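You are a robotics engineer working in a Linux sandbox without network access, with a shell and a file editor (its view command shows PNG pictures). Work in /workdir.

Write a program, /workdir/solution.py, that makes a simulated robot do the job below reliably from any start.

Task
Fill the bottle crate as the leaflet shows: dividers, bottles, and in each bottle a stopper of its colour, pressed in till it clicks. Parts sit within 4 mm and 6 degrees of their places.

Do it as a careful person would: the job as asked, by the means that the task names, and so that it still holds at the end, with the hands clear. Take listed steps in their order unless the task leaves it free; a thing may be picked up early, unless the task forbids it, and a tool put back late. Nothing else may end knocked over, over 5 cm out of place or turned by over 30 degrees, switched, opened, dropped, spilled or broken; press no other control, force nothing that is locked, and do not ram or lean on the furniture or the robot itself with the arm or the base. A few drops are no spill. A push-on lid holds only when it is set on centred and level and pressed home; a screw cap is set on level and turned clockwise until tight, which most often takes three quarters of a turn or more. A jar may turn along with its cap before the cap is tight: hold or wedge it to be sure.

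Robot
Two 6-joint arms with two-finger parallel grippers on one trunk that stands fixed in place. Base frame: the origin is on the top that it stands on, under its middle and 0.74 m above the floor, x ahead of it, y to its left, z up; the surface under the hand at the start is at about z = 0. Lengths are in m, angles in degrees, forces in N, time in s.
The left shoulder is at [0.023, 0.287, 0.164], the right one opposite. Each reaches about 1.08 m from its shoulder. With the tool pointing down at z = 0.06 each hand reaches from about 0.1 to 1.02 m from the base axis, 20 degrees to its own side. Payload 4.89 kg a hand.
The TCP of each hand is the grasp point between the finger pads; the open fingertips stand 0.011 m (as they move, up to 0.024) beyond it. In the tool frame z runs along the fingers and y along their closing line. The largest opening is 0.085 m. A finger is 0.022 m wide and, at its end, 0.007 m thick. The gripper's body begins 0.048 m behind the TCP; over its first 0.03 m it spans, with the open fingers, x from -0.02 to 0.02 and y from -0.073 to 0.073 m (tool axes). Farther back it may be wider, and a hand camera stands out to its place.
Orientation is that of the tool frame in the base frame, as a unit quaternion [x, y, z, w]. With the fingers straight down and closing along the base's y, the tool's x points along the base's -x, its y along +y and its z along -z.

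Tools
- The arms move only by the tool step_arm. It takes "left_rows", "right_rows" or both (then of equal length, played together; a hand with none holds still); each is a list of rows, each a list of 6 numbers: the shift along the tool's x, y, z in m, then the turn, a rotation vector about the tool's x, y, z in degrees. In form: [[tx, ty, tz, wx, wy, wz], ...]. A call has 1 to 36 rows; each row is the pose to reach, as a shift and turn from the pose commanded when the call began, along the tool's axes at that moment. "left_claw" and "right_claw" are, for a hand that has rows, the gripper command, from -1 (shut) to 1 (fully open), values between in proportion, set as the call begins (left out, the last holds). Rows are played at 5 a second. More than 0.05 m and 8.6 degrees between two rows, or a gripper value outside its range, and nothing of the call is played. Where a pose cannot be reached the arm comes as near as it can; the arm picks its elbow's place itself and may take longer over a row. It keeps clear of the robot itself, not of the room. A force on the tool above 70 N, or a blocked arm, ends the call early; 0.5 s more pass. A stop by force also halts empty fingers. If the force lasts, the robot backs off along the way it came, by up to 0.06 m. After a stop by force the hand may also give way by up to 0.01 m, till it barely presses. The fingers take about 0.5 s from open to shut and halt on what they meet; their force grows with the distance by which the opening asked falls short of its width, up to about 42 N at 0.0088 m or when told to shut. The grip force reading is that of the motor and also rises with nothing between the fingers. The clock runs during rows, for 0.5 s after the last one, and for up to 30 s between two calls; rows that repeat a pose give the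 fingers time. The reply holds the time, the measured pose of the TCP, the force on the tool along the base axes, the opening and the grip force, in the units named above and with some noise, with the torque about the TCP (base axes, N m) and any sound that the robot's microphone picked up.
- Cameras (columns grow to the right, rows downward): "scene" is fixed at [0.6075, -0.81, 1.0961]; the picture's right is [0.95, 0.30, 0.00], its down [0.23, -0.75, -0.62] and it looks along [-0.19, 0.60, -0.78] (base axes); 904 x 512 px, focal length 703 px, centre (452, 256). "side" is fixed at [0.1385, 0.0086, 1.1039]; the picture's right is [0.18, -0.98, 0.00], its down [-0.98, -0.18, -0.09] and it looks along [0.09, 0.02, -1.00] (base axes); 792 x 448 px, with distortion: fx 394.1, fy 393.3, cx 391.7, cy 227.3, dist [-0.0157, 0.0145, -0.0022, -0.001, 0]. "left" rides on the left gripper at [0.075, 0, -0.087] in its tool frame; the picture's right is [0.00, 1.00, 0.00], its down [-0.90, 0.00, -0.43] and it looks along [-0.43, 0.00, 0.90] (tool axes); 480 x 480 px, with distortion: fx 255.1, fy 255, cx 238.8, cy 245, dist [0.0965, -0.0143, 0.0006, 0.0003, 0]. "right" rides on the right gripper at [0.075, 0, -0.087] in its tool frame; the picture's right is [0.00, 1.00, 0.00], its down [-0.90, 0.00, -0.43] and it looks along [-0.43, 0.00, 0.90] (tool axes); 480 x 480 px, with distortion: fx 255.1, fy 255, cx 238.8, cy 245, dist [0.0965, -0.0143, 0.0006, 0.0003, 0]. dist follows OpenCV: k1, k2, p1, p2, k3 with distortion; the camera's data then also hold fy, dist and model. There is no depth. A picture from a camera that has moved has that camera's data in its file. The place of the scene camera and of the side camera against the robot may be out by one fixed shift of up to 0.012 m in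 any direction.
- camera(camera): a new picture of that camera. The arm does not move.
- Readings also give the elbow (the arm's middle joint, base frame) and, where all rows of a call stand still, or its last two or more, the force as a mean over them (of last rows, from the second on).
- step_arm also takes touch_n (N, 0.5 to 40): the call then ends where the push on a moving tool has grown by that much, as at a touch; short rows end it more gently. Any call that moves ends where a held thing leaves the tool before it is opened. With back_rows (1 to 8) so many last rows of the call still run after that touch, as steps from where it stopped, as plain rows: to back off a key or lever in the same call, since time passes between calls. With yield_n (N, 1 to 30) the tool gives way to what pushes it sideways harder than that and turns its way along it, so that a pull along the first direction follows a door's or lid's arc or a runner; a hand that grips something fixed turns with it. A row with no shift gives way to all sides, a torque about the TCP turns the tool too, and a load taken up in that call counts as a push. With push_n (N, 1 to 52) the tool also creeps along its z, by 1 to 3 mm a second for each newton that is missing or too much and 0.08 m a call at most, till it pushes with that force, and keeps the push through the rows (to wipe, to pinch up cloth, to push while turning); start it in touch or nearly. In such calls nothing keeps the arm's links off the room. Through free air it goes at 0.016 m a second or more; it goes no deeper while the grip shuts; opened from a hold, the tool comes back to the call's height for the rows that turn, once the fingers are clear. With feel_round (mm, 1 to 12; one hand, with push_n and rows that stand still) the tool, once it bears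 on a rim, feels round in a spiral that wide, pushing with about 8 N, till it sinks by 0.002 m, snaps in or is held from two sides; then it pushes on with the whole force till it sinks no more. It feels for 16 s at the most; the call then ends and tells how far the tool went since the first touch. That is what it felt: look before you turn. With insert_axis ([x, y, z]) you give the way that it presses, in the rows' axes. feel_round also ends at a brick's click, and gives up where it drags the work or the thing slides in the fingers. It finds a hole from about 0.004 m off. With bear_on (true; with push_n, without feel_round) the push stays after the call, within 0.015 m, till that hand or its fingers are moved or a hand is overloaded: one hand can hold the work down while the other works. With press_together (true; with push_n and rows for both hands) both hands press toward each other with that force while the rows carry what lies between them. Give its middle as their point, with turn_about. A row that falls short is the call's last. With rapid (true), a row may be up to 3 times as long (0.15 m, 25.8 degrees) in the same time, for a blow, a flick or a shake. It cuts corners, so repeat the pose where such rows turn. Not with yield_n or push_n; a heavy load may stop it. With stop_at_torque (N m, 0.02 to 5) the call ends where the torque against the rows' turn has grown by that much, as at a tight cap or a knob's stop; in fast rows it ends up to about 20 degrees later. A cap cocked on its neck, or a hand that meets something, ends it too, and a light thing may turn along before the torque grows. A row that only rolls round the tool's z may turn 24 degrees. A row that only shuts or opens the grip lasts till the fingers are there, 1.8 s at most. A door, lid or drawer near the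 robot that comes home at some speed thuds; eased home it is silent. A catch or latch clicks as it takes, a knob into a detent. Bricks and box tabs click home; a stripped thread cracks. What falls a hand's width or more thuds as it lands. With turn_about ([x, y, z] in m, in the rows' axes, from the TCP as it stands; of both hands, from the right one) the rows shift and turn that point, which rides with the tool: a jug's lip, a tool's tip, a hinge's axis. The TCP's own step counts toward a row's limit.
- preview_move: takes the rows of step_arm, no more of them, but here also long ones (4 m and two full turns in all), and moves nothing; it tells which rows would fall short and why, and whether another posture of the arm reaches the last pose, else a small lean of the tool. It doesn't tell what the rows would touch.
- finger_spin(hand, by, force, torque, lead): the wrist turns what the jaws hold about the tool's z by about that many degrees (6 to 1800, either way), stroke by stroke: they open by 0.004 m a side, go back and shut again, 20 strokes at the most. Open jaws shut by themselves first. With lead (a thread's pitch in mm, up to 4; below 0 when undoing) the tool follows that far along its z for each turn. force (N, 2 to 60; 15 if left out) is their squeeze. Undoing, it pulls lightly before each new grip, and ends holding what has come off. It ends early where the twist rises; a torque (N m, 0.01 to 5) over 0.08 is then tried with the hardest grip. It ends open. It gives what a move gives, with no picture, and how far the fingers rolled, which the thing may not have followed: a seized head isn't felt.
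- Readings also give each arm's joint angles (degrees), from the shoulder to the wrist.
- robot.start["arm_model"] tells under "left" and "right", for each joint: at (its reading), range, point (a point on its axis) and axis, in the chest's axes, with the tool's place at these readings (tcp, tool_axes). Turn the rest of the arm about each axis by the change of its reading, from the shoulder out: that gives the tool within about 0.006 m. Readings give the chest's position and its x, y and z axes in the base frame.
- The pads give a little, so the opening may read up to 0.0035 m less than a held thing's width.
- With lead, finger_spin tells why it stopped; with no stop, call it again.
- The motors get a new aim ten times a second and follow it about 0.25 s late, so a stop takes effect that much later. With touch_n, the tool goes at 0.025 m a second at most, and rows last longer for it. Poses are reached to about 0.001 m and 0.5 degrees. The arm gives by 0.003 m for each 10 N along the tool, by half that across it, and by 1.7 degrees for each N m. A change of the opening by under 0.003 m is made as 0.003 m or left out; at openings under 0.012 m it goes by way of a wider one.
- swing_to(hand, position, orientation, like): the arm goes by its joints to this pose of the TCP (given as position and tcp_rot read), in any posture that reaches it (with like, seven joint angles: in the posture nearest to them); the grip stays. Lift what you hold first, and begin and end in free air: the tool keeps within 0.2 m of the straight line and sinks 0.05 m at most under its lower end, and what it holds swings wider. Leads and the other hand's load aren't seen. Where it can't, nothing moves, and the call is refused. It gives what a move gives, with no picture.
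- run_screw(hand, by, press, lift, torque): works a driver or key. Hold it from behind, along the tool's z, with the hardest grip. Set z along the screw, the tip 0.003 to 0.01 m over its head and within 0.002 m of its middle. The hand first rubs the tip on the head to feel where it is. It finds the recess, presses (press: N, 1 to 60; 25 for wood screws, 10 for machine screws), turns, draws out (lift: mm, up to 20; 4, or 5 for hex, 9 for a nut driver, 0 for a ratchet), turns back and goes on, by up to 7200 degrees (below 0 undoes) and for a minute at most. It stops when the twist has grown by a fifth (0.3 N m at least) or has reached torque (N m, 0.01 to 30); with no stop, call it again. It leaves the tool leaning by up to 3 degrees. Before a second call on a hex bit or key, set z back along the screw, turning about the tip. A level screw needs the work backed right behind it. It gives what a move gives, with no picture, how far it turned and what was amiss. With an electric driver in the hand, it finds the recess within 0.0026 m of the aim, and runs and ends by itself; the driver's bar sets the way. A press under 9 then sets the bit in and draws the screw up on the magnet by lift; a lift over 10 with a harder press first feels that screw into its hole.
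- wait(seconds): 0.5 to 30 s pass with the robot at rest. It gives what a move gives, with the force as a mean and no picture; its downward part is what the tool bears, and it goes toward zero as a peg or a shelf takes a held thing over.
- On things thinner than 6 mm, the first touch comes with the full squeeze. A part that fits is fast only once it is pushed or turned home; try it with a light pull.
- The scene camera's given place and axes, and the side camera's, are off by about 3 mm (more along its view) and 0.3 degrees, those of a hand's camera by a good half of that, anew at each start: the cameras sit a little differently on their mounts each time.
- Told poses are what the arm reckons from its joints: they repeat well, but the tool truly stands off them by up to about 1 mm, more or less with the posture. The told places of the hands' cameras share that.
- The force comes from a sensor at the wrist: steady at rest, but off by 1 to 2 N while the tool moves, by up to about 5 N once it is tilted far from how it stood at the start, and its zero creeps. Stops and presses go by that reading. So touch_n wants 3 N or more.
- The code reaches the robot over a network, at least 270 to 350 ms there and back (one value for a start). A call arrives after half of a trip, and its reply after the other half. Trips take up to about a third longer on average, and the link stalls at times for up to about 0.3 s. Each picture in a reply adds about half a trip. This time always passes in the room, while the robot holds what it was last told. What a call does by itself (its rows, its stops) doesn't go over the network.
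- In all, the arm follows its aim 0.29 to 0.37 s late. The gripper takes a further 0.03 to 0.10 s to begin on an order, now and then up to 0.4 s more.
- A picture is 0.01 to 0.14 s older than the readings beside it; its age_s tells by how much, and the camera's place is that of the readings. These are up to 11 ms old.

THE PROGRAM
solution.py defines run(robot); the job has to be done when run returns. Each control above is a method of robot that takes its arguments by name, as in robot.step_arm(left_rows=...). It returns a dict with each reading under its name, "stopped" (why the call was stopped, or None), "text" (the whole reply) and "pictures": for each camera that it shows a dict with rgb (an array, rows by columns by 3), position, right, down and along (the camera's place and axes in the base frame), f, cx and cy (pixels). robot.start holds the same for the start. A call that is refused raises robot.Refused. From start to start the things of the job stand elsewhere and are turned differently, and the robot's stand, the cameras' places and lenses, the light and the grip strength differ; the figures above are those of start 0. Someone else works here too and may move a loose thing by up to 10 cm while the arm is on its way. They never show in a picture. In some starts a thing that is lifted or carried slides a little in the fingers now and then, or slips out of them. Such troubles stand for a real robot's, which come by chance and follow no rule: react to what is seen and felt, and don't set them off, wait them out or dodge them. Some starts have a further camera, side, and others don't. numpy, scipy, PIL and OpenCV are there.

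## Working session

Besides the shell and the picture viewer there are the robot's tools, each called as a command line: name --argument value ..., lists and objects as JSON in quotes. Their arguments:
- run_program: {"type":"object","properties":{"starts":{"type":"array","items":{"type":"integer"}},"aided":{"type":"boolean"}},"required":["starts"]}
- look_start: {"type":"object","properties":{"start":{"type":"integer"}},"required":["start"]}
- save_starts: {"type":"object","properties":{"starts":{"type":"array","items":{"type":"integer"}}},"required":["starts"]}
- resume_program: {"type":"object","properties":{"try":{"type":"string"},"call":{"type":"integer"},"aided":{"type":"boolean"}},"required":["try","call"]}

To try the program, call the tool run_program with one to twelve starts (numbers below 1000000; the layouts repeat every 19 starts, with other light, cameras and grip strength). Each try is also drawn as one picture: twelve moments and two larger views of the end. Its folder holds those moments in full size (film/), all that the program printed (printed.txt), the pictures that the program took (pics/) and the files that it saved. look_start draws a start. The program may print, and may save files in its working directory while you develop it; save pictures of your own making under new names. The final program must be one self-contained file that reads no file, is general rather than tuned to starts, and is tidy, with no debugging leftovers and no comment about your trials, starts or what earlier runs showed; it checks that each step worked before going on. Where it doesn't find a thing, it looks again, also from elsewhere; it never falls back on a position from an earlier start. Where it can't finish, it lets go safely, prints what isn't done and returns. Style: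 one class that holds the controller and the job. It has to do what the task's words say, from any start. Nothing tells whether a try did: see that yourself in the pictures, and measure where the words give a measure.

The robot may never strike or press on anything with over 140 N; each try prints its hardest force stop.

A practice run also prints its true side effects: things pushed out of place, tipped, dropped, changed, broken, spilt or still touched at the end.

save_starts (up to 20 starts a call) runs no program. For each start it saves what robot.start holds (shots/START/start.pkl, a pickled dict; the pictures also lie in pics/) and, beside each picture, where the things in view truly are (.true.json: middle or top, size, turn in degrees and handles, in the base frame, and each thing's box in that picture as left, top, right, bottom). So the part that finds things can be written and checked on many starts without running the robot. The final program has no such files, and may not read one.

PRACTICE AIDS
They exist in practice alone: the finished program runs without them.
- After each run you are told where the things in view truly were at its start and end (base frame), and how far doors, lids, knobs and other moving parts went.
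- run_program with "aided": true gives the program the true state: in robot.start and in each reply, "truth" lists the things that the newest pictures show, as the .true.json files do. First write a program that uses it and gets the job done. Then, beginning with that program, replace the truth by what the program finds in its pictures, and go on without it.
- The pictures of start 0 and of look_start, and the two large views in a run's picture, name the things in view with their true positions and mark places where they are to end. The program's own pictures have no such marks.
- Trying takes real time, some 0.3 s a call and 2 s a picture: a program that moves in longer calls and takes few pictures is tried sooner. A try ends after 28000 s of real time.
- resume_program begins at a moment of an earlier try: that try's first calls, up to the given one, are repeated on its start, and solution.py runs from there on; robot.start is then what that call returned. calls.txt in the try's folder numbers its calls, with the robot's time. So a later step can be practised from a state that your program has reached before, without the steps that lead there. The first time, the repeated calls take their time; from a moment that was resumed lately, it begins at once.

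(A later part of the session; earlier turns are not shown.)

```bash
cd /workdir && wc -l src/*.py && cmp solution.py v/final_e.py && echo same && cat mk && cat gh2 && cat t_tint.py
```

```text
   167 src/00_head.py
   473 src/10_arm.py
    98 src/20_view.py
    37 src/25_colour.py
   347 src/30_find.py
   209 src/35_fit.py
   162 src/40_survey.py
   603 src/50_job.py
     4 src/90_run.py
    28 src/dev_armprobe.py
    36 src/dev_cock_tail.py
    57 src/dev_collect.py
    53 src/dev_common.py
    42 src/dev_div_only.py
    18 src/dev_drag_tail.py
    18 src/dev_drop_tail.py
    17 src/dev_dropdiv_tail.py
    10 src/dev_ext_only.py
    28 src/dev_flip_tail.py
    15 src/dev_housing_only.py
    11 src/dev_lean_tail.py
    17 src/dev_onwood_tail.py
    23 src/dev_probe.py
    31 src/dev_pull_tail.py
    34 src/dev_real_only.py
    13 src/dev_resume_tail.py
    30 src/dev_selfprobe.py
    27 src/dev_shoulderprobe.py
    11 src/dev_stuck_tail.py
    12 src/dev_tilt_tail.py
    87 src/dev_truth.py
    39 src/dev_truth_only.py
  2757 total
same
#!/bin/bash
# usage: ./mk [devtail [extra]]
cd /workdir
cat src/[0-8]*.py > core.py
if [ -n "$2" ]; then cat core.py src/dev_common.py src/dev_$1_only.py src/dev_$2_tail.py > solution.py
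elif [ -n "$1" ]; then cat core.py src/dev_common.py src/dev_$1_only.py > solution.py; else cat core.py src/90_run.py > solution.py; fi
python3 -m py_compile solution.py
export OMP_NUM_THREADS=1; python3 t_gh2.py 0 $1 > v/l0.txt & python3 t_gh2.py 1 $1 > v/l1.txt; wait
cat v/l0.txt v/l1.txt | awk '{k=$3" "($4<50?"near":"far"); c[k]++} END{for(k in c) print k,c[k]}' | sort
"""share of red/green in the head of stoppers taken for cream: at discovery and at the close look"""
import glob,pickle,numpy as np,core,re,sys,time
from data import *
def tint(c,v,x):
    head=c.paint(v,c.shapes_of([x])[:1])&v.free
    own=head&~c.clues(v,x).covered
    return [round(float(np.sum(v.maps[k]*own)/(head.sum()+1)),2) for k in('red','green','cream')]
for f in sorted(glob.glob('runs/0[4-6]*/shots.pkl'))[int(sys.argv[1])::2]:
    d=job(f[:-10])
    if len(d['shots'])<30: continue
    c=filler(d)
    for i in range(len(d['shots'])-1):
        sh=dict(d['shots'][i]); S=[t for t in sh['truth'] or [] if t['name'].endswith('stopper')]
        def name(x):
            m=c.apply(x.pose,(0,0,.015)); t=min(S,key=lambda t:np.linalg.norm(m-t['centre']),default=None)
            return t['name'].split()[0] if t and np.linalg.norm(m-t['centre'])<.03 else 'none'
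        if sh['tag'].startswith('stopper') and 'pick' in sh['caller'][-2:] and 'flags' in sh:
            v=restore(c,sh); aim=c.apply(v.tool,(0,0,0.055)); x=min(c.known('stopper'),key=lambda x:np.linalg.norm(x.pose[:3,3]-aim))
            if c.measure(x,v): print('close',name(x),*tint(c,v,x),f[5:-10],i,flush=True)
        if i%2 and i>12: continue
        sh['things']=[x for x in d['shots'][i+1]['things'] if x[0]!='stopper' or x[2][2,3]>0.1 or x[1]=='red']
        if sh['held'] and sh['held'][0] not in [x[3] for x in sh['things']]: continue
        v=restore(c,sh); base=list(c.things); c.discover(v,[('stopper','cream')])
        for x in c.things:
            if x not in base: print('found',name(x),*tint(c,v,x),f[5:-10],i,flush=True)
```

```bash
cd /workdir && cat src/00_head.py src/25_colour.py src/30_find.py
```

```text
"""Fills the liqueur crate as its leaflet shows: dividers, bottles, stoppers."""
import collections
import functools
import itertools
import re
from types import SimpleNamespace

import cv2
import numpy as np
from scipy import ndimage
from scipy.optimize import least_squares
from scipy.spatial.transform import Rotation


class CrateFiller:
    """Controller and job. Lengths are in m, angles in degrees, poses are 4 x 4 matrices.

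    The hand cameras keep a map of the things on the table. Each part is measured from close by before
    it is taken, and again together with its seat before it goes in by touch. A step that does not work
    out raises RuntimeError; the job then looks again and retries.

    The records that are passed around:
        thing   an entry of the map: kind, colour and pose; packed once it sits in the crate, home once
                it has been pressed in, fallen if it may lie on other things, askew if it may also lean
        view    a picture of a hand's camera, with the pose of its lens
        load    what a hand holds: the thing, the hold, and grip, the thing's pose in the tool frame
        seat    a step of the leaflet: a sort of part and its pose in the crate
        target  a pose in the base frame at which a part can be set down
        option  a short track of tool poses for one hand, with its cost
    """

    HANDS = ("left", "right")

    # The arm's links.
    SHOULDER_HEIGHT, UPPER_ARM, FOREARM = 0.164, 0.425, 0.392
    WRIST_SIDE, WRIST_LINK, WRIST_TO_TCP = 0.134, 0.1, 0.242
    ARM_FOOT, FULL_OPENING = ((0.082, 0), (0.082, 0.1)), 0.085

    # Angles of shoulder and elbow that hold the hand high over the table.
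    HIGH_POSTURES = ((0, 85), (-20, 100), (-12, 70), (15, 45), (-38, 105), (-20, 50))

    # The light side face of a finger's pad in the tool frame, with the fingers fully open.
    PAD_Y, PAD_Z = (0.044, 0.0491), (-0.0268, 0.0069)

    # The parts. Round ones are given as (radius, height) from the foot up.
    CRATE = np.array([0.204, 0.142, 0.07])
    CRATE_FLOOR, CRATE_WALL, CELL_PITCH = 0.008, 0.012, 0.062
    DIVIDER = np.array([0.127, 0.006, 0.064])
    RACK = np.array([0.1, 0.096, 0.026])
    RACK_FLOOR = 0.012
    BLOCK = np.array([0.17, 0.118, 0.02])
    LEAFLET = np.array([0.42, 0.186, 0.265])
    BOTTLE_BODY = ((0.0238, 0), (0.025, 0.003), (0.025, 0.088), (0.0244, 0.0955), (0.0222, 0.103),
                   (0.0195, 0.109), (0.0153, 0.1142))
    BOTTLE_NECK = ((0.013, 0.117), (0.0147, 0.142), (0.0142, 0.15))
    BOTTLE_MOUTH = ((0.0088, 0.15),)
    STOPPER_HEAD = ((0.015, 0.014), (0.015, 0.0278), (0.0135, 0.03))
    STOPPER_SHANK = ((0.0075, 0), (0.009, 0.002), (0.009, 0.014))
    STOPPER_LYING_TILT, STOPPER_SEAT = 62, 0.136

    # The table's brown as log(g^2 / (r b)) and log(r / b) / 2, before a camera's own cast is known.
    TABLE_TONE = (-0.14, 0.23)
    PALE = {"wood", "cream", "milk", "paper"}

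    # So many pixels show plainly on which side a divider has its slot.
    PLAIN_SLOT = 40

    # Where a part is tried until it finds its seat, in mm: along the tool's x and y, and higher up.
    ROUND_GROOVE = ((0, 0, 0), (0, 1.3, 0), (0, -1.3, 0), (0, 0, 9), (2, 0, 0), (-2, 0, 0),
                    (0, 2.4, 0), (0, -2.4, 0))
    ROUND_MOUTH = ((0, 0, 0), (2, 0, 0), (-2, 0, 0), (0, 2, 0), (0, -2, 0), (4, 0, 0), (-4, 0, 0))

    # The leaflet's columns from left to right, which is also the order of its steps.
    COLUMNS = ("cream", "red", "green")

    # The sorts of parts, as kind and colour. There are two of each.
    PARTS = (("divider", None), *itertools.product(("bottle", "stopper"), COLUMNS))

    # The things on the table, from the smallest up.
    KINDS = ("stopper", "divider", "bottle", "rack", "block", "crate", "leaflet")

    def __init__(self, robot):
        self.robot = robot
        self.state = robot.start
        model = robot.start["arm_model"]
        self.foot = {h: np.array(model[h]["point"][0]) * [1, 1, 0] for h in self.HANDS}
        self.mirror = {"left": np.array([1.0, -1, 1]), "right": np.ones(3)}
        self.joint_range = {h: np.delete(model[h]["range"], 2, axis=0).T for h in self.HANDS}
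        self.aim = {h: self.measured(h) for h in self.HANDS}
        self.told_mount = {h: np.linalg.solve(self.aim[h], self.lens_pose(robot.start["pictures"][h]))
                           for h in self.HANDS}
        self.mount = dict(self.told_mount)
        self.rays = {h: self.rays_of(robot.start["pictures"][h]) for h in self.HANDS}
        self.mount_trust = dict.fromkeys(self.HANDS, 0.7)
        self.held = dict.fromkeys(self.HANDS)
        self.random = np.random.default_rng(0)
        self.things = []
        self.surveyed = False
        self.fallen = set()
        self.lost = None
        self.crate_frame = self.pose(yaw=-90)
        self.table_tones = {h: [] for h in self.HANDS}
        self.serial = itertools.count()
        self.clicks = 0
        self.last_pose = None
        self.failed_poses = []
        self.hold_uses = collections.Counter()
        self.cells = np.stack(np.meshgrid(np.arange(0, 0.85, 0.02), np.arange(-0.8, 0.9, 0.02), [0.02],
                                          indexing="ij"), axis=-1)[:, :, 0]
        self.unseen = np.ones(self.cells.shape[:2])
        self.table_votes = np.zeros((2, *self.unseen.shape))
        self.table_edges = np.zeros((2, 2))
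        self.walls = np.max([self.arm_extent(h) for h in self.HANDS], axis=0) + 0.03

    # ------------------------------------------------------------------ poses

    @staticmethod
    def pose(position=(0, 0, 0), yaw=0.0, pitch=0.0):
        """A frame turned about z by yaw, then about its own y by pitch."""
        frame = np.eye(4)
        frame[:3, :3] = Rotation.from_euler("ZY", [yaw, pitch], degrees=True).as_matrix()
        frame[:3, 3] = position
        return frame

    @classmethod
    def tool_pose(cls, position, yaw=0.0, lean=0.0):
        """The tool pointing down; with lean above 0 its fingers swing to the camera's side."""
        return cls.pose(position, yaw, 180 + lean)

    @classmethod
    def raised(cls, frame, height):
        return cls.pose((0, 0, height)) @ frame

    @classmethod
    def backed_off(cls, frame, distance):
        return frame @ cls.pose((0, 0, -distance))

    @staticmethod
    def apply(frame, points):
        return np.asarray(points, float) @ frame[:3, :3].T + frame[:3, 3]

    @staticmethod
    def offset(start, end):
        """Shift and rotation vector that lead from one pose to another, in the first one's axes."""
        step = np.linalg.solve(start, end)
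        return np.r_[step[:3, 3], Rotation.from_matrix(step[:3, :3]).as_rotvec(degrees=True)]

    @staticmethod
    def displaced(frame, offset):
        step = np.eye(4)
        step[:3, :3] = Rotation.from_rotvec(offset[3:], degrees=True).as_matrix()
        step[:3, 3] = offset[:3]
        return frame @ step

    @classmethod
    def between(cls, start, end, shares):
        offset = cls.offset(start, end)
        return np.array([cls.displaced(start, offset * share) for share in shares])

    @staticmethod
    def yaw_of(frame):
        return np.degrees(np.arctan2(-frame[0, 1], frame[1, 1]))

    @staticmethod
    def tilt_of(frame):
        return np.degrees(np.arccos(np.clip(frame[..., 2, 2], -1, 1)))


    # ------------------------------------------------------------------ colours

    def classify(self, view):
        """Gives a view its maps, from 0 to 1, of the materials; the table's top is the reference."""
        def above(values, low, high):
            return np.clip((values - low) / (high - low), 0, 1)

        smooth = cv2.GaussianBlur(np.float32(view.rgb), (0, 0), 0.9) + 5
        red, green, blue = np.log(smooth).transpose(2, 0, 1)
        hue, depth, light = 2 * green - red - blue, (red - blue) / 2, np.log(smooth.sum(axis=2))
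        tones = self.table_tones[view.hand]
        tone = np.median(tones, axis=0) if tones else self.TABLE_TONE
        for width in (0.07, 0.05, 0.05) if tones else (0.13, 0.1, 0.07, 0.05):
            table = view.free & (np.abs(hue - tone[0]) < width) & (np.abs(depth - tone[1]) < 1.5 * width)
            if table.mean() < 0.03:
                light -= np.median(light) - 0.5
                break
            tone = np.median(hue[table]), np.median(depth[table])
        else:
            tones.append(tone)
            light -= np.median(light[table])
        tone = np.median(tones, axis=0) if tones else tone
        hue, depth = hue - tone[0], depth - tone[1]
        brown = above(hue, 0.14, 0.07)
        view.maps = {
            "table": (brown * above(hue, -0.16, -0.1) * above(depth, -0.22, -0.16)
                      * above(depth, 0.14, 0.09) * above(light, 0.95, 0.7)),
            "divider": brown * above(hue, -0.24, -0.14) * above(depth, 0.09, 0.14),
            "wood": (1 - brown) * above(hue, 0.55, 0.42) * above(depth, -0.15, -0.09),
            "paper": above(hue, -0.02, 0.04) * above(hue, 0.3, 0.22) * above(depth, -0.11, -0.18),
            "cream": (1 - brown) * above(hue, 0.4, 0.3) * above(depth, 0.0, -0.08) * above(light, 0, 0.3),
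            "red": above(hue, -0.16, -0.3),
            "green": above(hue, 0.4, 0.55)}
        glare = above(smooth[..., :2].min(axis=2), 215, 240)
        view.maps["cream"] = np.maximum(view.maps["cream"], glare)
        view.maps["milk"] = np.minimum(view.maps["cream"] + view.maps["wood"], 1)

    # ------------------------------------------------------------------ shapes

    @staticmethod
    def lathe(rings, count=40):
        turns = np.linspace(0, 2 * np.pi, count, endpoint=False)
        return np.array([(r * np.cos(t), r * np.sin(t), z) for r, z in rings for t in turns])

    @staticmethod
    def box(size, left=-0.5, right=0.5, low=0):
        return size * np.array(list(itertools.product((left, right), (-0.5, 0.5), (low, 1))))

    @classmethod
    @functools.cache
    def pieces_of(cls, kind, colour):
        """A thing as convex pieces, each (corners, material); the first one is the main one."""
        if kind == "bottle":
            return [(cls.lathe(cls.BOTTLE_BODY, 16), "milk" if colour == "cream" else colour),
                    (cls.lathe(cls.BOTTLE_NECK, 16), "paper")]
        if kind == "stopper":
            return [(cls.lathe(cls.STOPPER_HEAD, 16), colour), (cls.lathe(cls.STOPPER_SHANK, 16), "wood")]
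        if kind == "divider":
            return [(cls.box(cls.DIVIDER, *part), "divider")
                    for part in ((-0.5, 0.5, 0.5), (-0.5, -0.03), (0.03, 0.5))]
        if kind == "leaflet":
            shares = np.linspace(0, 1, 5)
            return [(cls.LEAFLET * [(x - 0.5, y - 0.5, z) for x in shares for y in shares
                                    for z in (0, y)], "paper")]
        return [(cls.box(getattr(cls, kind.upper())), "wood")]

    def shapes_of(self, things):
        return [self.apply(thing.pose, corners) for thing in things
                for corners, _ in self.pieces_of(thing.kind, thing.colour)]

    def middle_of(self, thing):
        return self.shapes_of([thing])[0].mean(axis=0)

    def bottom_of(self, thing):
        """The height of a thing's lowest point, or of its head's if it is a stopper in a hole."""
        lows = [shape[:, 2].min() for shape in self.shapes_of([thing])]
        on_head = thing.kind == "stopper" and abs(lows[0] - self.ground_under(self.middle_of(thing))) < 0.001
        return lows[0] if on_head else min(lows)

    def resting_poses(self, kind, ground=0.0):
        """The ways in which a thing rests by itself on a level top, the usual one first.

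        On the block, a stopper may also sit in one of the holes.
        """
        if kind == "stopper":
            rests = [(0, 0), (0.015, 90), (0.03, 180), (0.0065, self.STOPPER_LYING_TILT)]
            rests += [(-0.014, 0)] * bool(ground == self.BLOCK[2])
            return [self.pose((0, 0, ground + height), 0, tilt) for height, tilt in rests]
        if kind == "divider":
            on_end = self.pose((-self.DIVIDER[2] / 2, 0, ground + self.DIVIDER[0] / 2), 0, 90)
            flat = self.pose((0, 0, ground + 0.003), 0, 90) @ self.pose(yaw=90)
            return [self.pose((0, 0, self.RACK_FLOOR)), flat, on_end]
        lying = self.pose((0, 0, ground + 0.025), 0, 90)
        return [self.pose((0, 0, ground)), lying][:1 + (kind == "bottle")]

    def ground_under(self, points):
        """The height of the level top that lies under each point: the table's or a wooden thing's."""
        heights = np.zeros(np.shape(points)[:-1])
        for thing in self.known("block") + self.known("rack") + self.known("crate"):
            size = getattr(self, thing.kind.upper())
            own = self.apply(np.linalg.inv(thing.pose), points)
            heights = np.where(np.all(np.abs(own[..., :2]) < size[:2] / 2, axis=-1), size[2], heights)
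        return heights

    # ------------------------------------------------------------------ finding things by their outlines

    def clues(self, view, thing):
        """What a view says for each of a thing's materials, pixel by pixel, from -1 to 1.

        Pixels that the robot or another known thing accounts for say nothing. For a thing that has
        fallen they say a little against it, as it may just as well be in front. Pale materials may pass
        for one another, but a fallen stopper has to be told from the wood that it may lie on.
        """
        others = [t for t in self.things if t is not thing
                  and (t.kind != "stopper" or thing.kind == "stopper" or t.packed or t in self.loads())]
        covered = np.uint8(self.paint(view, self.shapes_of(others)))
        covered = view.free & cv2.dilate(covered, np.ones((3, 3))).astype(bool)
        open_view = view.free & view.over_table & ~covered
        pale = self.PALE - {"wood"} if thing.fallen and thing.kind == "stopper" else self.PALE
        votes = []
        for _, material in self.pieces_of(thing.kind, thing.colour):
            alike = [t for t in others if t.kind == "leaflet" or any(
                {m, material} <= pale or m == material for _, m in self.pieces_of(t.kind, t.colour))]
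            claimed = cv2.dilate(np.uint8(self.paint(view, self.shapes_of(alike))), np.ones((5, 5)))
            own = view.maps[material] * (view.free & (claimed == 0))
            own *= view.over_table | (material not in self.PALE)
            doubt = 0.25 * thing.fallen * covered * (1 - view.maps[material])
            votes.append(np.float32(own - view.maps["table"] * open_view - doubt))
        return SimpleNamespace(view=view, votes=votes, covered=covered,
                               known=open_view | (np.abs(votes[0]) > 0.5 - 0.3 * thing.fallen))

    def outlines(self, view, thing, poses):
        """For each pose: a window of the picture, and the number of the piece seen at each of its pixels."""
        pieces = [corners @ poses[:, :3, :3].transpose(0, 2, 1) + poses[:, None, :3, 3]
                  for corners, _ in self.pieces_of(thing.kind, thing.colour)]
< truncated lines 304-305 >
...ean(axis=1) - eye, axis=1) for piece in pieces], axis=0)
        pixels = [self.project(view, piece) for piece in pieces]
        lows = np.clip(np.min([p.min(axis=1) for p in pixels], axis=0) - 7, 0, size - 1).astype(int)
        highs = np.clip(np.max([p.max(axis=1) for p in pixels], axis=0) + 8, 1, size).astype(int)
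        for index, (low, high) in enumerate(zip(lows, highs)):
            labels = np.zeros((high - low)[::-1], np.uint8)
            for piece in orders[:, index]:
                self.fill(labels, pixels[piece][index] - low, int(piece) + 1)
            yield (slice(low[1], high[1]), slice(low[0], high[0])), labels

    def support(self, thing, poses, clues):
        """The sum of the votes within a thing's outline, for each pose."""
        return np.sum([[sum(np.einsum("ij,ij->", votes[window], labels == piece)
                            for piece, votes in enumerate(clue.votes, 1))
                        for window, labels in self.outlines(clue.view, thing, poses)]
                       for clue in clues], axis=0)

    def judge(self, thing, clue):
        """How well a thing shows at its pose, and whether that is enough to believe in it."""
        view, main = clue.view, self.shapes_of([thing])[0]
        window, labels = next(self.outlines(view, thing, thing.pose[None]))
        area = cv2.contourArea(cv2.convexHull(np.float32(np.clip(self.project(view, main), -3000, 3000))))
        known, votes = clue.known[window], clue.votes[0][window]
        seen = min(np.sum(self.paint(view, [main])[window] & known) / (area + 9), 1)
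        gap = cv2.distanceTransform(np.uint8(labels == 0), cv2.DIST_L2, 3)
        band = (gap > 2.5) & (gap < 7) & (known | clue.covered[window])
        inside, outside, spill = (np.sum(values[part]) / (np.sum(part) + 1) for values, part in (
            (votes, (labels == 1) & known), (votes - 0.5 * (clue.covered[window] & (votes < 0.5)), band),
            (votes > 0.5, band)))
        least, most = {"leaflet": (0.15, 1), "stopper": (0.8, 0.12)}.get(thing.kind, (0.55, 0.3))
        fits = inside > 0.5 and outside < -0.35 and spill < most
        return SimpleNamespace(
            inside=inside, enough=seen > min(least, 0.4), fits=fits, sure=fits and seen > least,
            quality=seen ** 2 * inside * -outside / np.linalg.norm(main.mean(axis=0) - view.lens[:3, 3]))

    def guesses(self, thing, view, pixel):
        """For each way in which a thing may rest, random poses in which it would cover a pixel."""
        corners = self.pieces_of(thing.kind, thing.colour)[0][0]
        eye, ray = view.lens[:3, 3], view.lens[:3, :3] @ self.rays[view.hand][pixel[::-1]]
        upward = ray / min(ray[2], -0.1)
        rests = self.resting_poses(thing.kind)[:None if thing.kind == "stopper" or thing.askew else 1]
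        count = 300 if thing.askew else 160 // len(rests)
        for index, rest in enumerate(rests + rests * thing.askew):
            steps = np.zeros((count, 6))
            steps[:, 5] = self.random.uniform(*(-115, -65) if thing.kind == "leaflet" else (-180, 180), count)
            poses = self.shifted(rest, steps, np.zeros(3))
            if index >= len(rests):
                leans = self.random.normal(size=steps.shape) * (0, 0, 0, 25, 25, 0)
                poses = self.shifted(poses, leans, np.zeros(3))
                poses[:, 2, 3] = -np.min(poses[:, 2, :3] @ corners.T, axis=1)
            shares = self.random.dirichlet(np.full(len(corners), 3 / len(corners)), count)
            points = np.einsum("nij,nj->ni", poses[:, :3, :3], shares @ corners) + poses[:, :3, 3]
            seen, possible = eye + (points[:, 2:] - eye[2]) * upward, True
            if thing.fallen:
                rise = self.ground_under(seen + self.BLOCK[2] * upward) * self.random.integers(2, size=count)
                seen += rise[:, None] * upward
                possible = thing.askew | (self.ground_under(seen) == rise)
            poses[:, :3, 3] += seen - points
            possible &= np.all((poses[:, :2, 3] > (-0.08, -0.9)) & (poses[:, :2, 3] < 0.9), axis=1)
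            if possible.any():
                yield poses[possible]

    @staticmethod
    def shifted(poses, steps, pivot):
        """Poses shifted, and turned about a point of their own frame, by steps in the base's axes."""
        result = np.array(np.broadcast_to(poses, (len(steps), 4, 4)))
        arm = result[:, :3, :3] @ pivot
        result[:, :3, :3] = Rotation.from_rotvec(steps[:, 3:], degrees=True).as_matrix() @ result[:, :3, :3]
        result[:, :3, 3] += steps[:, :3] + arm - result[:, :3, :3] @ pivot
        return result

    def settle(self, thing, groups, clues, first_round=0):
        """Gives a thing the best pose that random steps lead to from any group of poses.

        Returns its support. The usual, upright way to rest wins a close call.
        """
        size = np.ptp(self.pieces_of(thing.kind, thing.colour)[0][0], axis=0).max()
        spread = np.repeat([min(0.2 * size, 0.03), min(1.2 / size, 30)], 3)
        spread[2:5] *= thing.askew
        hard = thing.askew or thing.kind == "leaflet"
        kept, rounds = (4, np.arange(first_round, 6, 0.25)) if hard else (3, range(first_round, 6))
        best = -np.inf
        for pool in groups:
            scores = self.support(thing, pool, clues)
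            for step in rounds:
                keep = np.argsort(-scores)[:kept]
                fresh = self.variants(thing, np.resize(pool[keep], (10 * kept, 4, 4)),
                                      spread * 0.55 ** step, clues[0].view.lens[:3, 3])
                pool = np.r_[pool[keep], fresh]
                scores = np.r_[scores[keep], self.support(thing, fresh, clues)]
            score = scores.max() * (1 if thing.askew or self.tilt_of(pool[0]) < 1 else 0.94)
            if score > best:
                best, thing.pose = score, pool[np.argmax(scores)]
        return best

    def variants(self, thing, poses, spread, eye):
        """Poses a random step away. A thing that lies askew also moves along the line of sight and
        is tried the other way round, but stays above the table."""
        corners = np.concatenate([piece for piece, _ in self.pieces_of(thing.kind, thing.colour)])
        centre = (corners.min(axis=0) + corners.max(axis=0)) / 2
        steps = self.random.normal(size=(len(poses), 6)) * spread
        if not thing.askew:
            return self.shifted(poses, steps, centre)
        steps *= self.random.uniform(size=steps.shape) < 0.6
        sight = self.unit(poses[:, :3, :3] @ centre + poses[:, :3, 3] - eye)
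        steps[:, :3] = steps[:, :3] * (0.6, 0.6, 0) + sight * steps[:, 2:3] * 2
        steps[::15] = np.c_[np.zeros_like(sight), 180 * poses[:, :3, 1]][::15]
        poses = self.shifted(poses, steps, centre)
        lowest = np.min(poses[:, 2, :3] @ corners.T, axis=1) + poses[:, 2, 3]
        poses[:, :3, 3] -= sight * np.minimum(lowest, 0)[:, None] / np.minimum(sight[:, 2:], -0.3)
        return poses

    def orient(self, thing, before, clues):
        """Settles which long edge of a fallen divider has the slot: the same as in the pose before,
        unless the clues speak against that more plainly than earlier ones did for it."""
        if thing.kind != "divider" or not thing.askew:
            return
        pieces, lead = [corners for corners, _ in self.pieces_of(thing.kind, thing.colour)], 0
        poses = sorted((thing.pose, thing.pose @ self.pose((0, 0, self.DIVIDER[2]), 0, 180)),
                       key=lambda pose: -pose[:3, 2] @ before[:3, 2])
        for clue in clues:
            same, turned = (self.paint(clue.view, self.apply(pose, pieces)) for pose in poses)
            solid, slot = (clue.votes[0][part & clue.view.free] for part in (same & ~turned, turned & ~same))
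            if len(solid) and len(slot):
                lead += (solid.mean() - slot.mean()) * min(len(solid), len(slot))
        thing.pose = poses[int(lead < -thing.slot_trust)]
        thing.slot_trust = min(max(thing.slot_trust, abs(lead)), self.PLAIN_SLOT)

    def discover(self, view, kinds):
        """Adds the things of these kinds, all of one material, that no known thing accounts for."""
        tried = np.zeros(view.free.shape, np.uint8)
        for _ in range(8):
            samples = [self.new_thing(kind, colour) for kind, colour in kinds]
            clues = [self.clues(view, sample) for sample in samples]
            patches = cv2.morphologyEx(np.uint8(clues[0].votes[0] > 0.5), cv2.MORPH_CLOSE, np.ones((3, 3)))
            ground = np.uint8((view.maps["table"] > 0.8) | clues[0].covered)
            beside_ground = cv2.dilate(ground, np.ones((25, 25)))
            depth = cv2.distanceTransform(patches, cv2.DIST_L2, 3) * (tried == 0) * beside_ground
            pixel = cv2.minMaxLoc(depth)[3]
            thinnest = {"divider": 1.8, "leaflet": 9, "stopper": 2.4 if samples[0].fallen else 4.5}
            if depth.max() < thinnest.get(samples[0].kind, 4.5):
                return
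            cv2.circle(tried, pixel, int(4 * depth.max()) + 12, 1, -1)
            found = []
            for sample, clue in zip(samples, clues):
                score = self.settle(sample, self.guesses(sample, view, pixel), [clue])
                if sample.pose is not None:
                    verdict = self.judge(sample, clue)
                    sample.quality, sample.clues = verdict.quality, [(verdict.quality, clue)]
                    if verdict.sure and self.has_edges(view, sample):
                        found.append((score, sample))
            if found:
                self.admit(max(found, key=lambda entry: entry[0])[1])

    def has_edges(self, view, thing):
        """Wood and paper may pass for a cream bottle by their colour, but not by their edges."""
        if (thing.kind, thing.colour) != ("bottle", "cream") or thing.askew:
            return True
        return self.fit(view, thing, thing.pose, np.array([0.003, 0.003, 0, 0, 0, 0])) > 0.58

    def overlap(self, first, second):
        """Whether two things claim the same spot."""
        small, large = sorted((first, second), key=lambda thing: self.KINDS.index(thing.kind))
        middle = self.middle_of(small)
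        if first.askew or second.askew:
            return small.kind == large.kind and np.linalg.norm(middle - self.middle_of(large)) < 0.035
        on_top = self.bottom_of(small) > self.shapes_of([large])[0][:, 2].max() - 0.004
        if on_top or (small.kind, large.kind) == ("divider", "rack"):
            return False
        footprint = cv2.convexHull(np.float32(self.shapes_of([large])[0][:, :2] * 1000))
        depth = cv2.pointPolygonTest(footprint, tuple(middle[:2] * 1000), True) / 1000
        return depth > (-0.012 if small.kind == large.kind else 0)

    def admit(self, thing, doubted=False):
        """Puts a thing on the map if it is on the table and no other has a better claim to its spot.

        The larger thing wins, as a part of it may look like a smaller one, unless it is in doubt.
        """
        low, high = self.table_edges
        rivals = [other for other in self.things if other not in self.loads() and self.overlap(thing, other)]
        beaten = any(self.KINDS.index(other.kind) >= self.KINDS.index(thing.kind)
                     or doubted and other.quality > thing.quality for other in rivals)
        if (np.all((thing.pose[:2, 3] > low) & (thing.pose[:2, 3] < high)) and not beaten
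                and self.gap_to(self.shapes_of([thing])[0], self.fixed_solids()).min() > 0):
            self.things = [other for other in self.things if other not in rivals] + [thing]

    def recheck(self, view, thing):
        """Holds a known thing against a view. Returns False if the view casts doubt on it.

        Its pose is made to suit its best views. If it is plainly not at its place, it is forgotten.
        The mere edge of a divider is too thin to judge by its colour.
        """
        sight = self.unit(self.middle_of(thing) - view.lens[:3, 3])
        if thing.kind == "divider" and not thing.askew and abs(sight @ thing.pose[:3, 1]) < 0.08:
            return True
        clue = self.clues(view, thing)
        old = self.judge(thing, clue)
        best = sorted(thing.clues, key=lambda entry: -entry[0])[:3]
        if not old.enough or old.fits and (thing.measured or len(best) == 3 and old.quality < best[2][0]):
            return True
        before = thing.pose
        for views in ([(0, clue), *best], [(0, clue)]):
            groups = [before[None]]
            if thing.askew and len(views) > 1:
                pixel = np.clip(self.project(best[0][1].view, self.middle_of(thing)), 0, len(view.free) - 1)
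                groups += self.guesses(thing, best[0][1].view, tuple(np.int32(pixel)))
            self.settle(thing, groups, [c for _, c in views], 1 - thing.askew)
            new = self.judge(thing, clue)
            if new.fits and (len(views) > 1 or new.sure and old.inside < 0.5):
                self.orient(thing, before, [c for _, c in views])
                thing.clues = [(new.quality if c is clue else q, c) for q, c in views]
                thing.quality, thing.measured = max(q for q, _ in thing.clues), False
                return True
        thing.pose = before
        if old.inside < -0.3 and not new.fits:
            self.forget(thing)
        return new.fits or thing not in self.things

    def study(self, view):
        """Brings the map up to date. A thing in doubt stays only if nothing better takes its place.

        Until the crate is found, the smaller wooden things are in doubt: they may be parts of it.
        """
        self.classify(view)
        self.chart(view)
        doubted = [thing for thing in list(self.things)
                   if thing not in self.loads() and not thing.packed and not self.recheck(view, thing)]
        crate_found = any(crate not in doubted for crate in self.known("crate"))
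        if not crate_found:
            doubted += [thing for thing in self.known("block") + self.known("rack") if thing not in doubted]
        contents = [thing for thing in self.things if thing.packed and not crate_found]
        self.things = [thing for thing in self.things if thing not in doubted + contents]
        wooden = [(kind, None) for kind in ("crate", "block", "rack")]
        groups = [[("bottle", "red")], [("bottle", "green")], [("divider", None)],
                  wooden + [("bottle", "cream")], [("leaflet", None)], [("bottle", "cream")]]
        for kinds in groups:
            self.discover(view, kinds)
        for thing in doubted:
            if thing.kind != "stopper":
                self.admit(thing, doubted=thing.kind != "leaflet")
        self.things += contents
        self.follow_crate()
        for colour in self.COLUMNS:
            self.discover(view, [("stopper", colour)])
        for thing in doubted:
            if thing.kind == "stopper":
                self.admit(thing, doubted=True)
```

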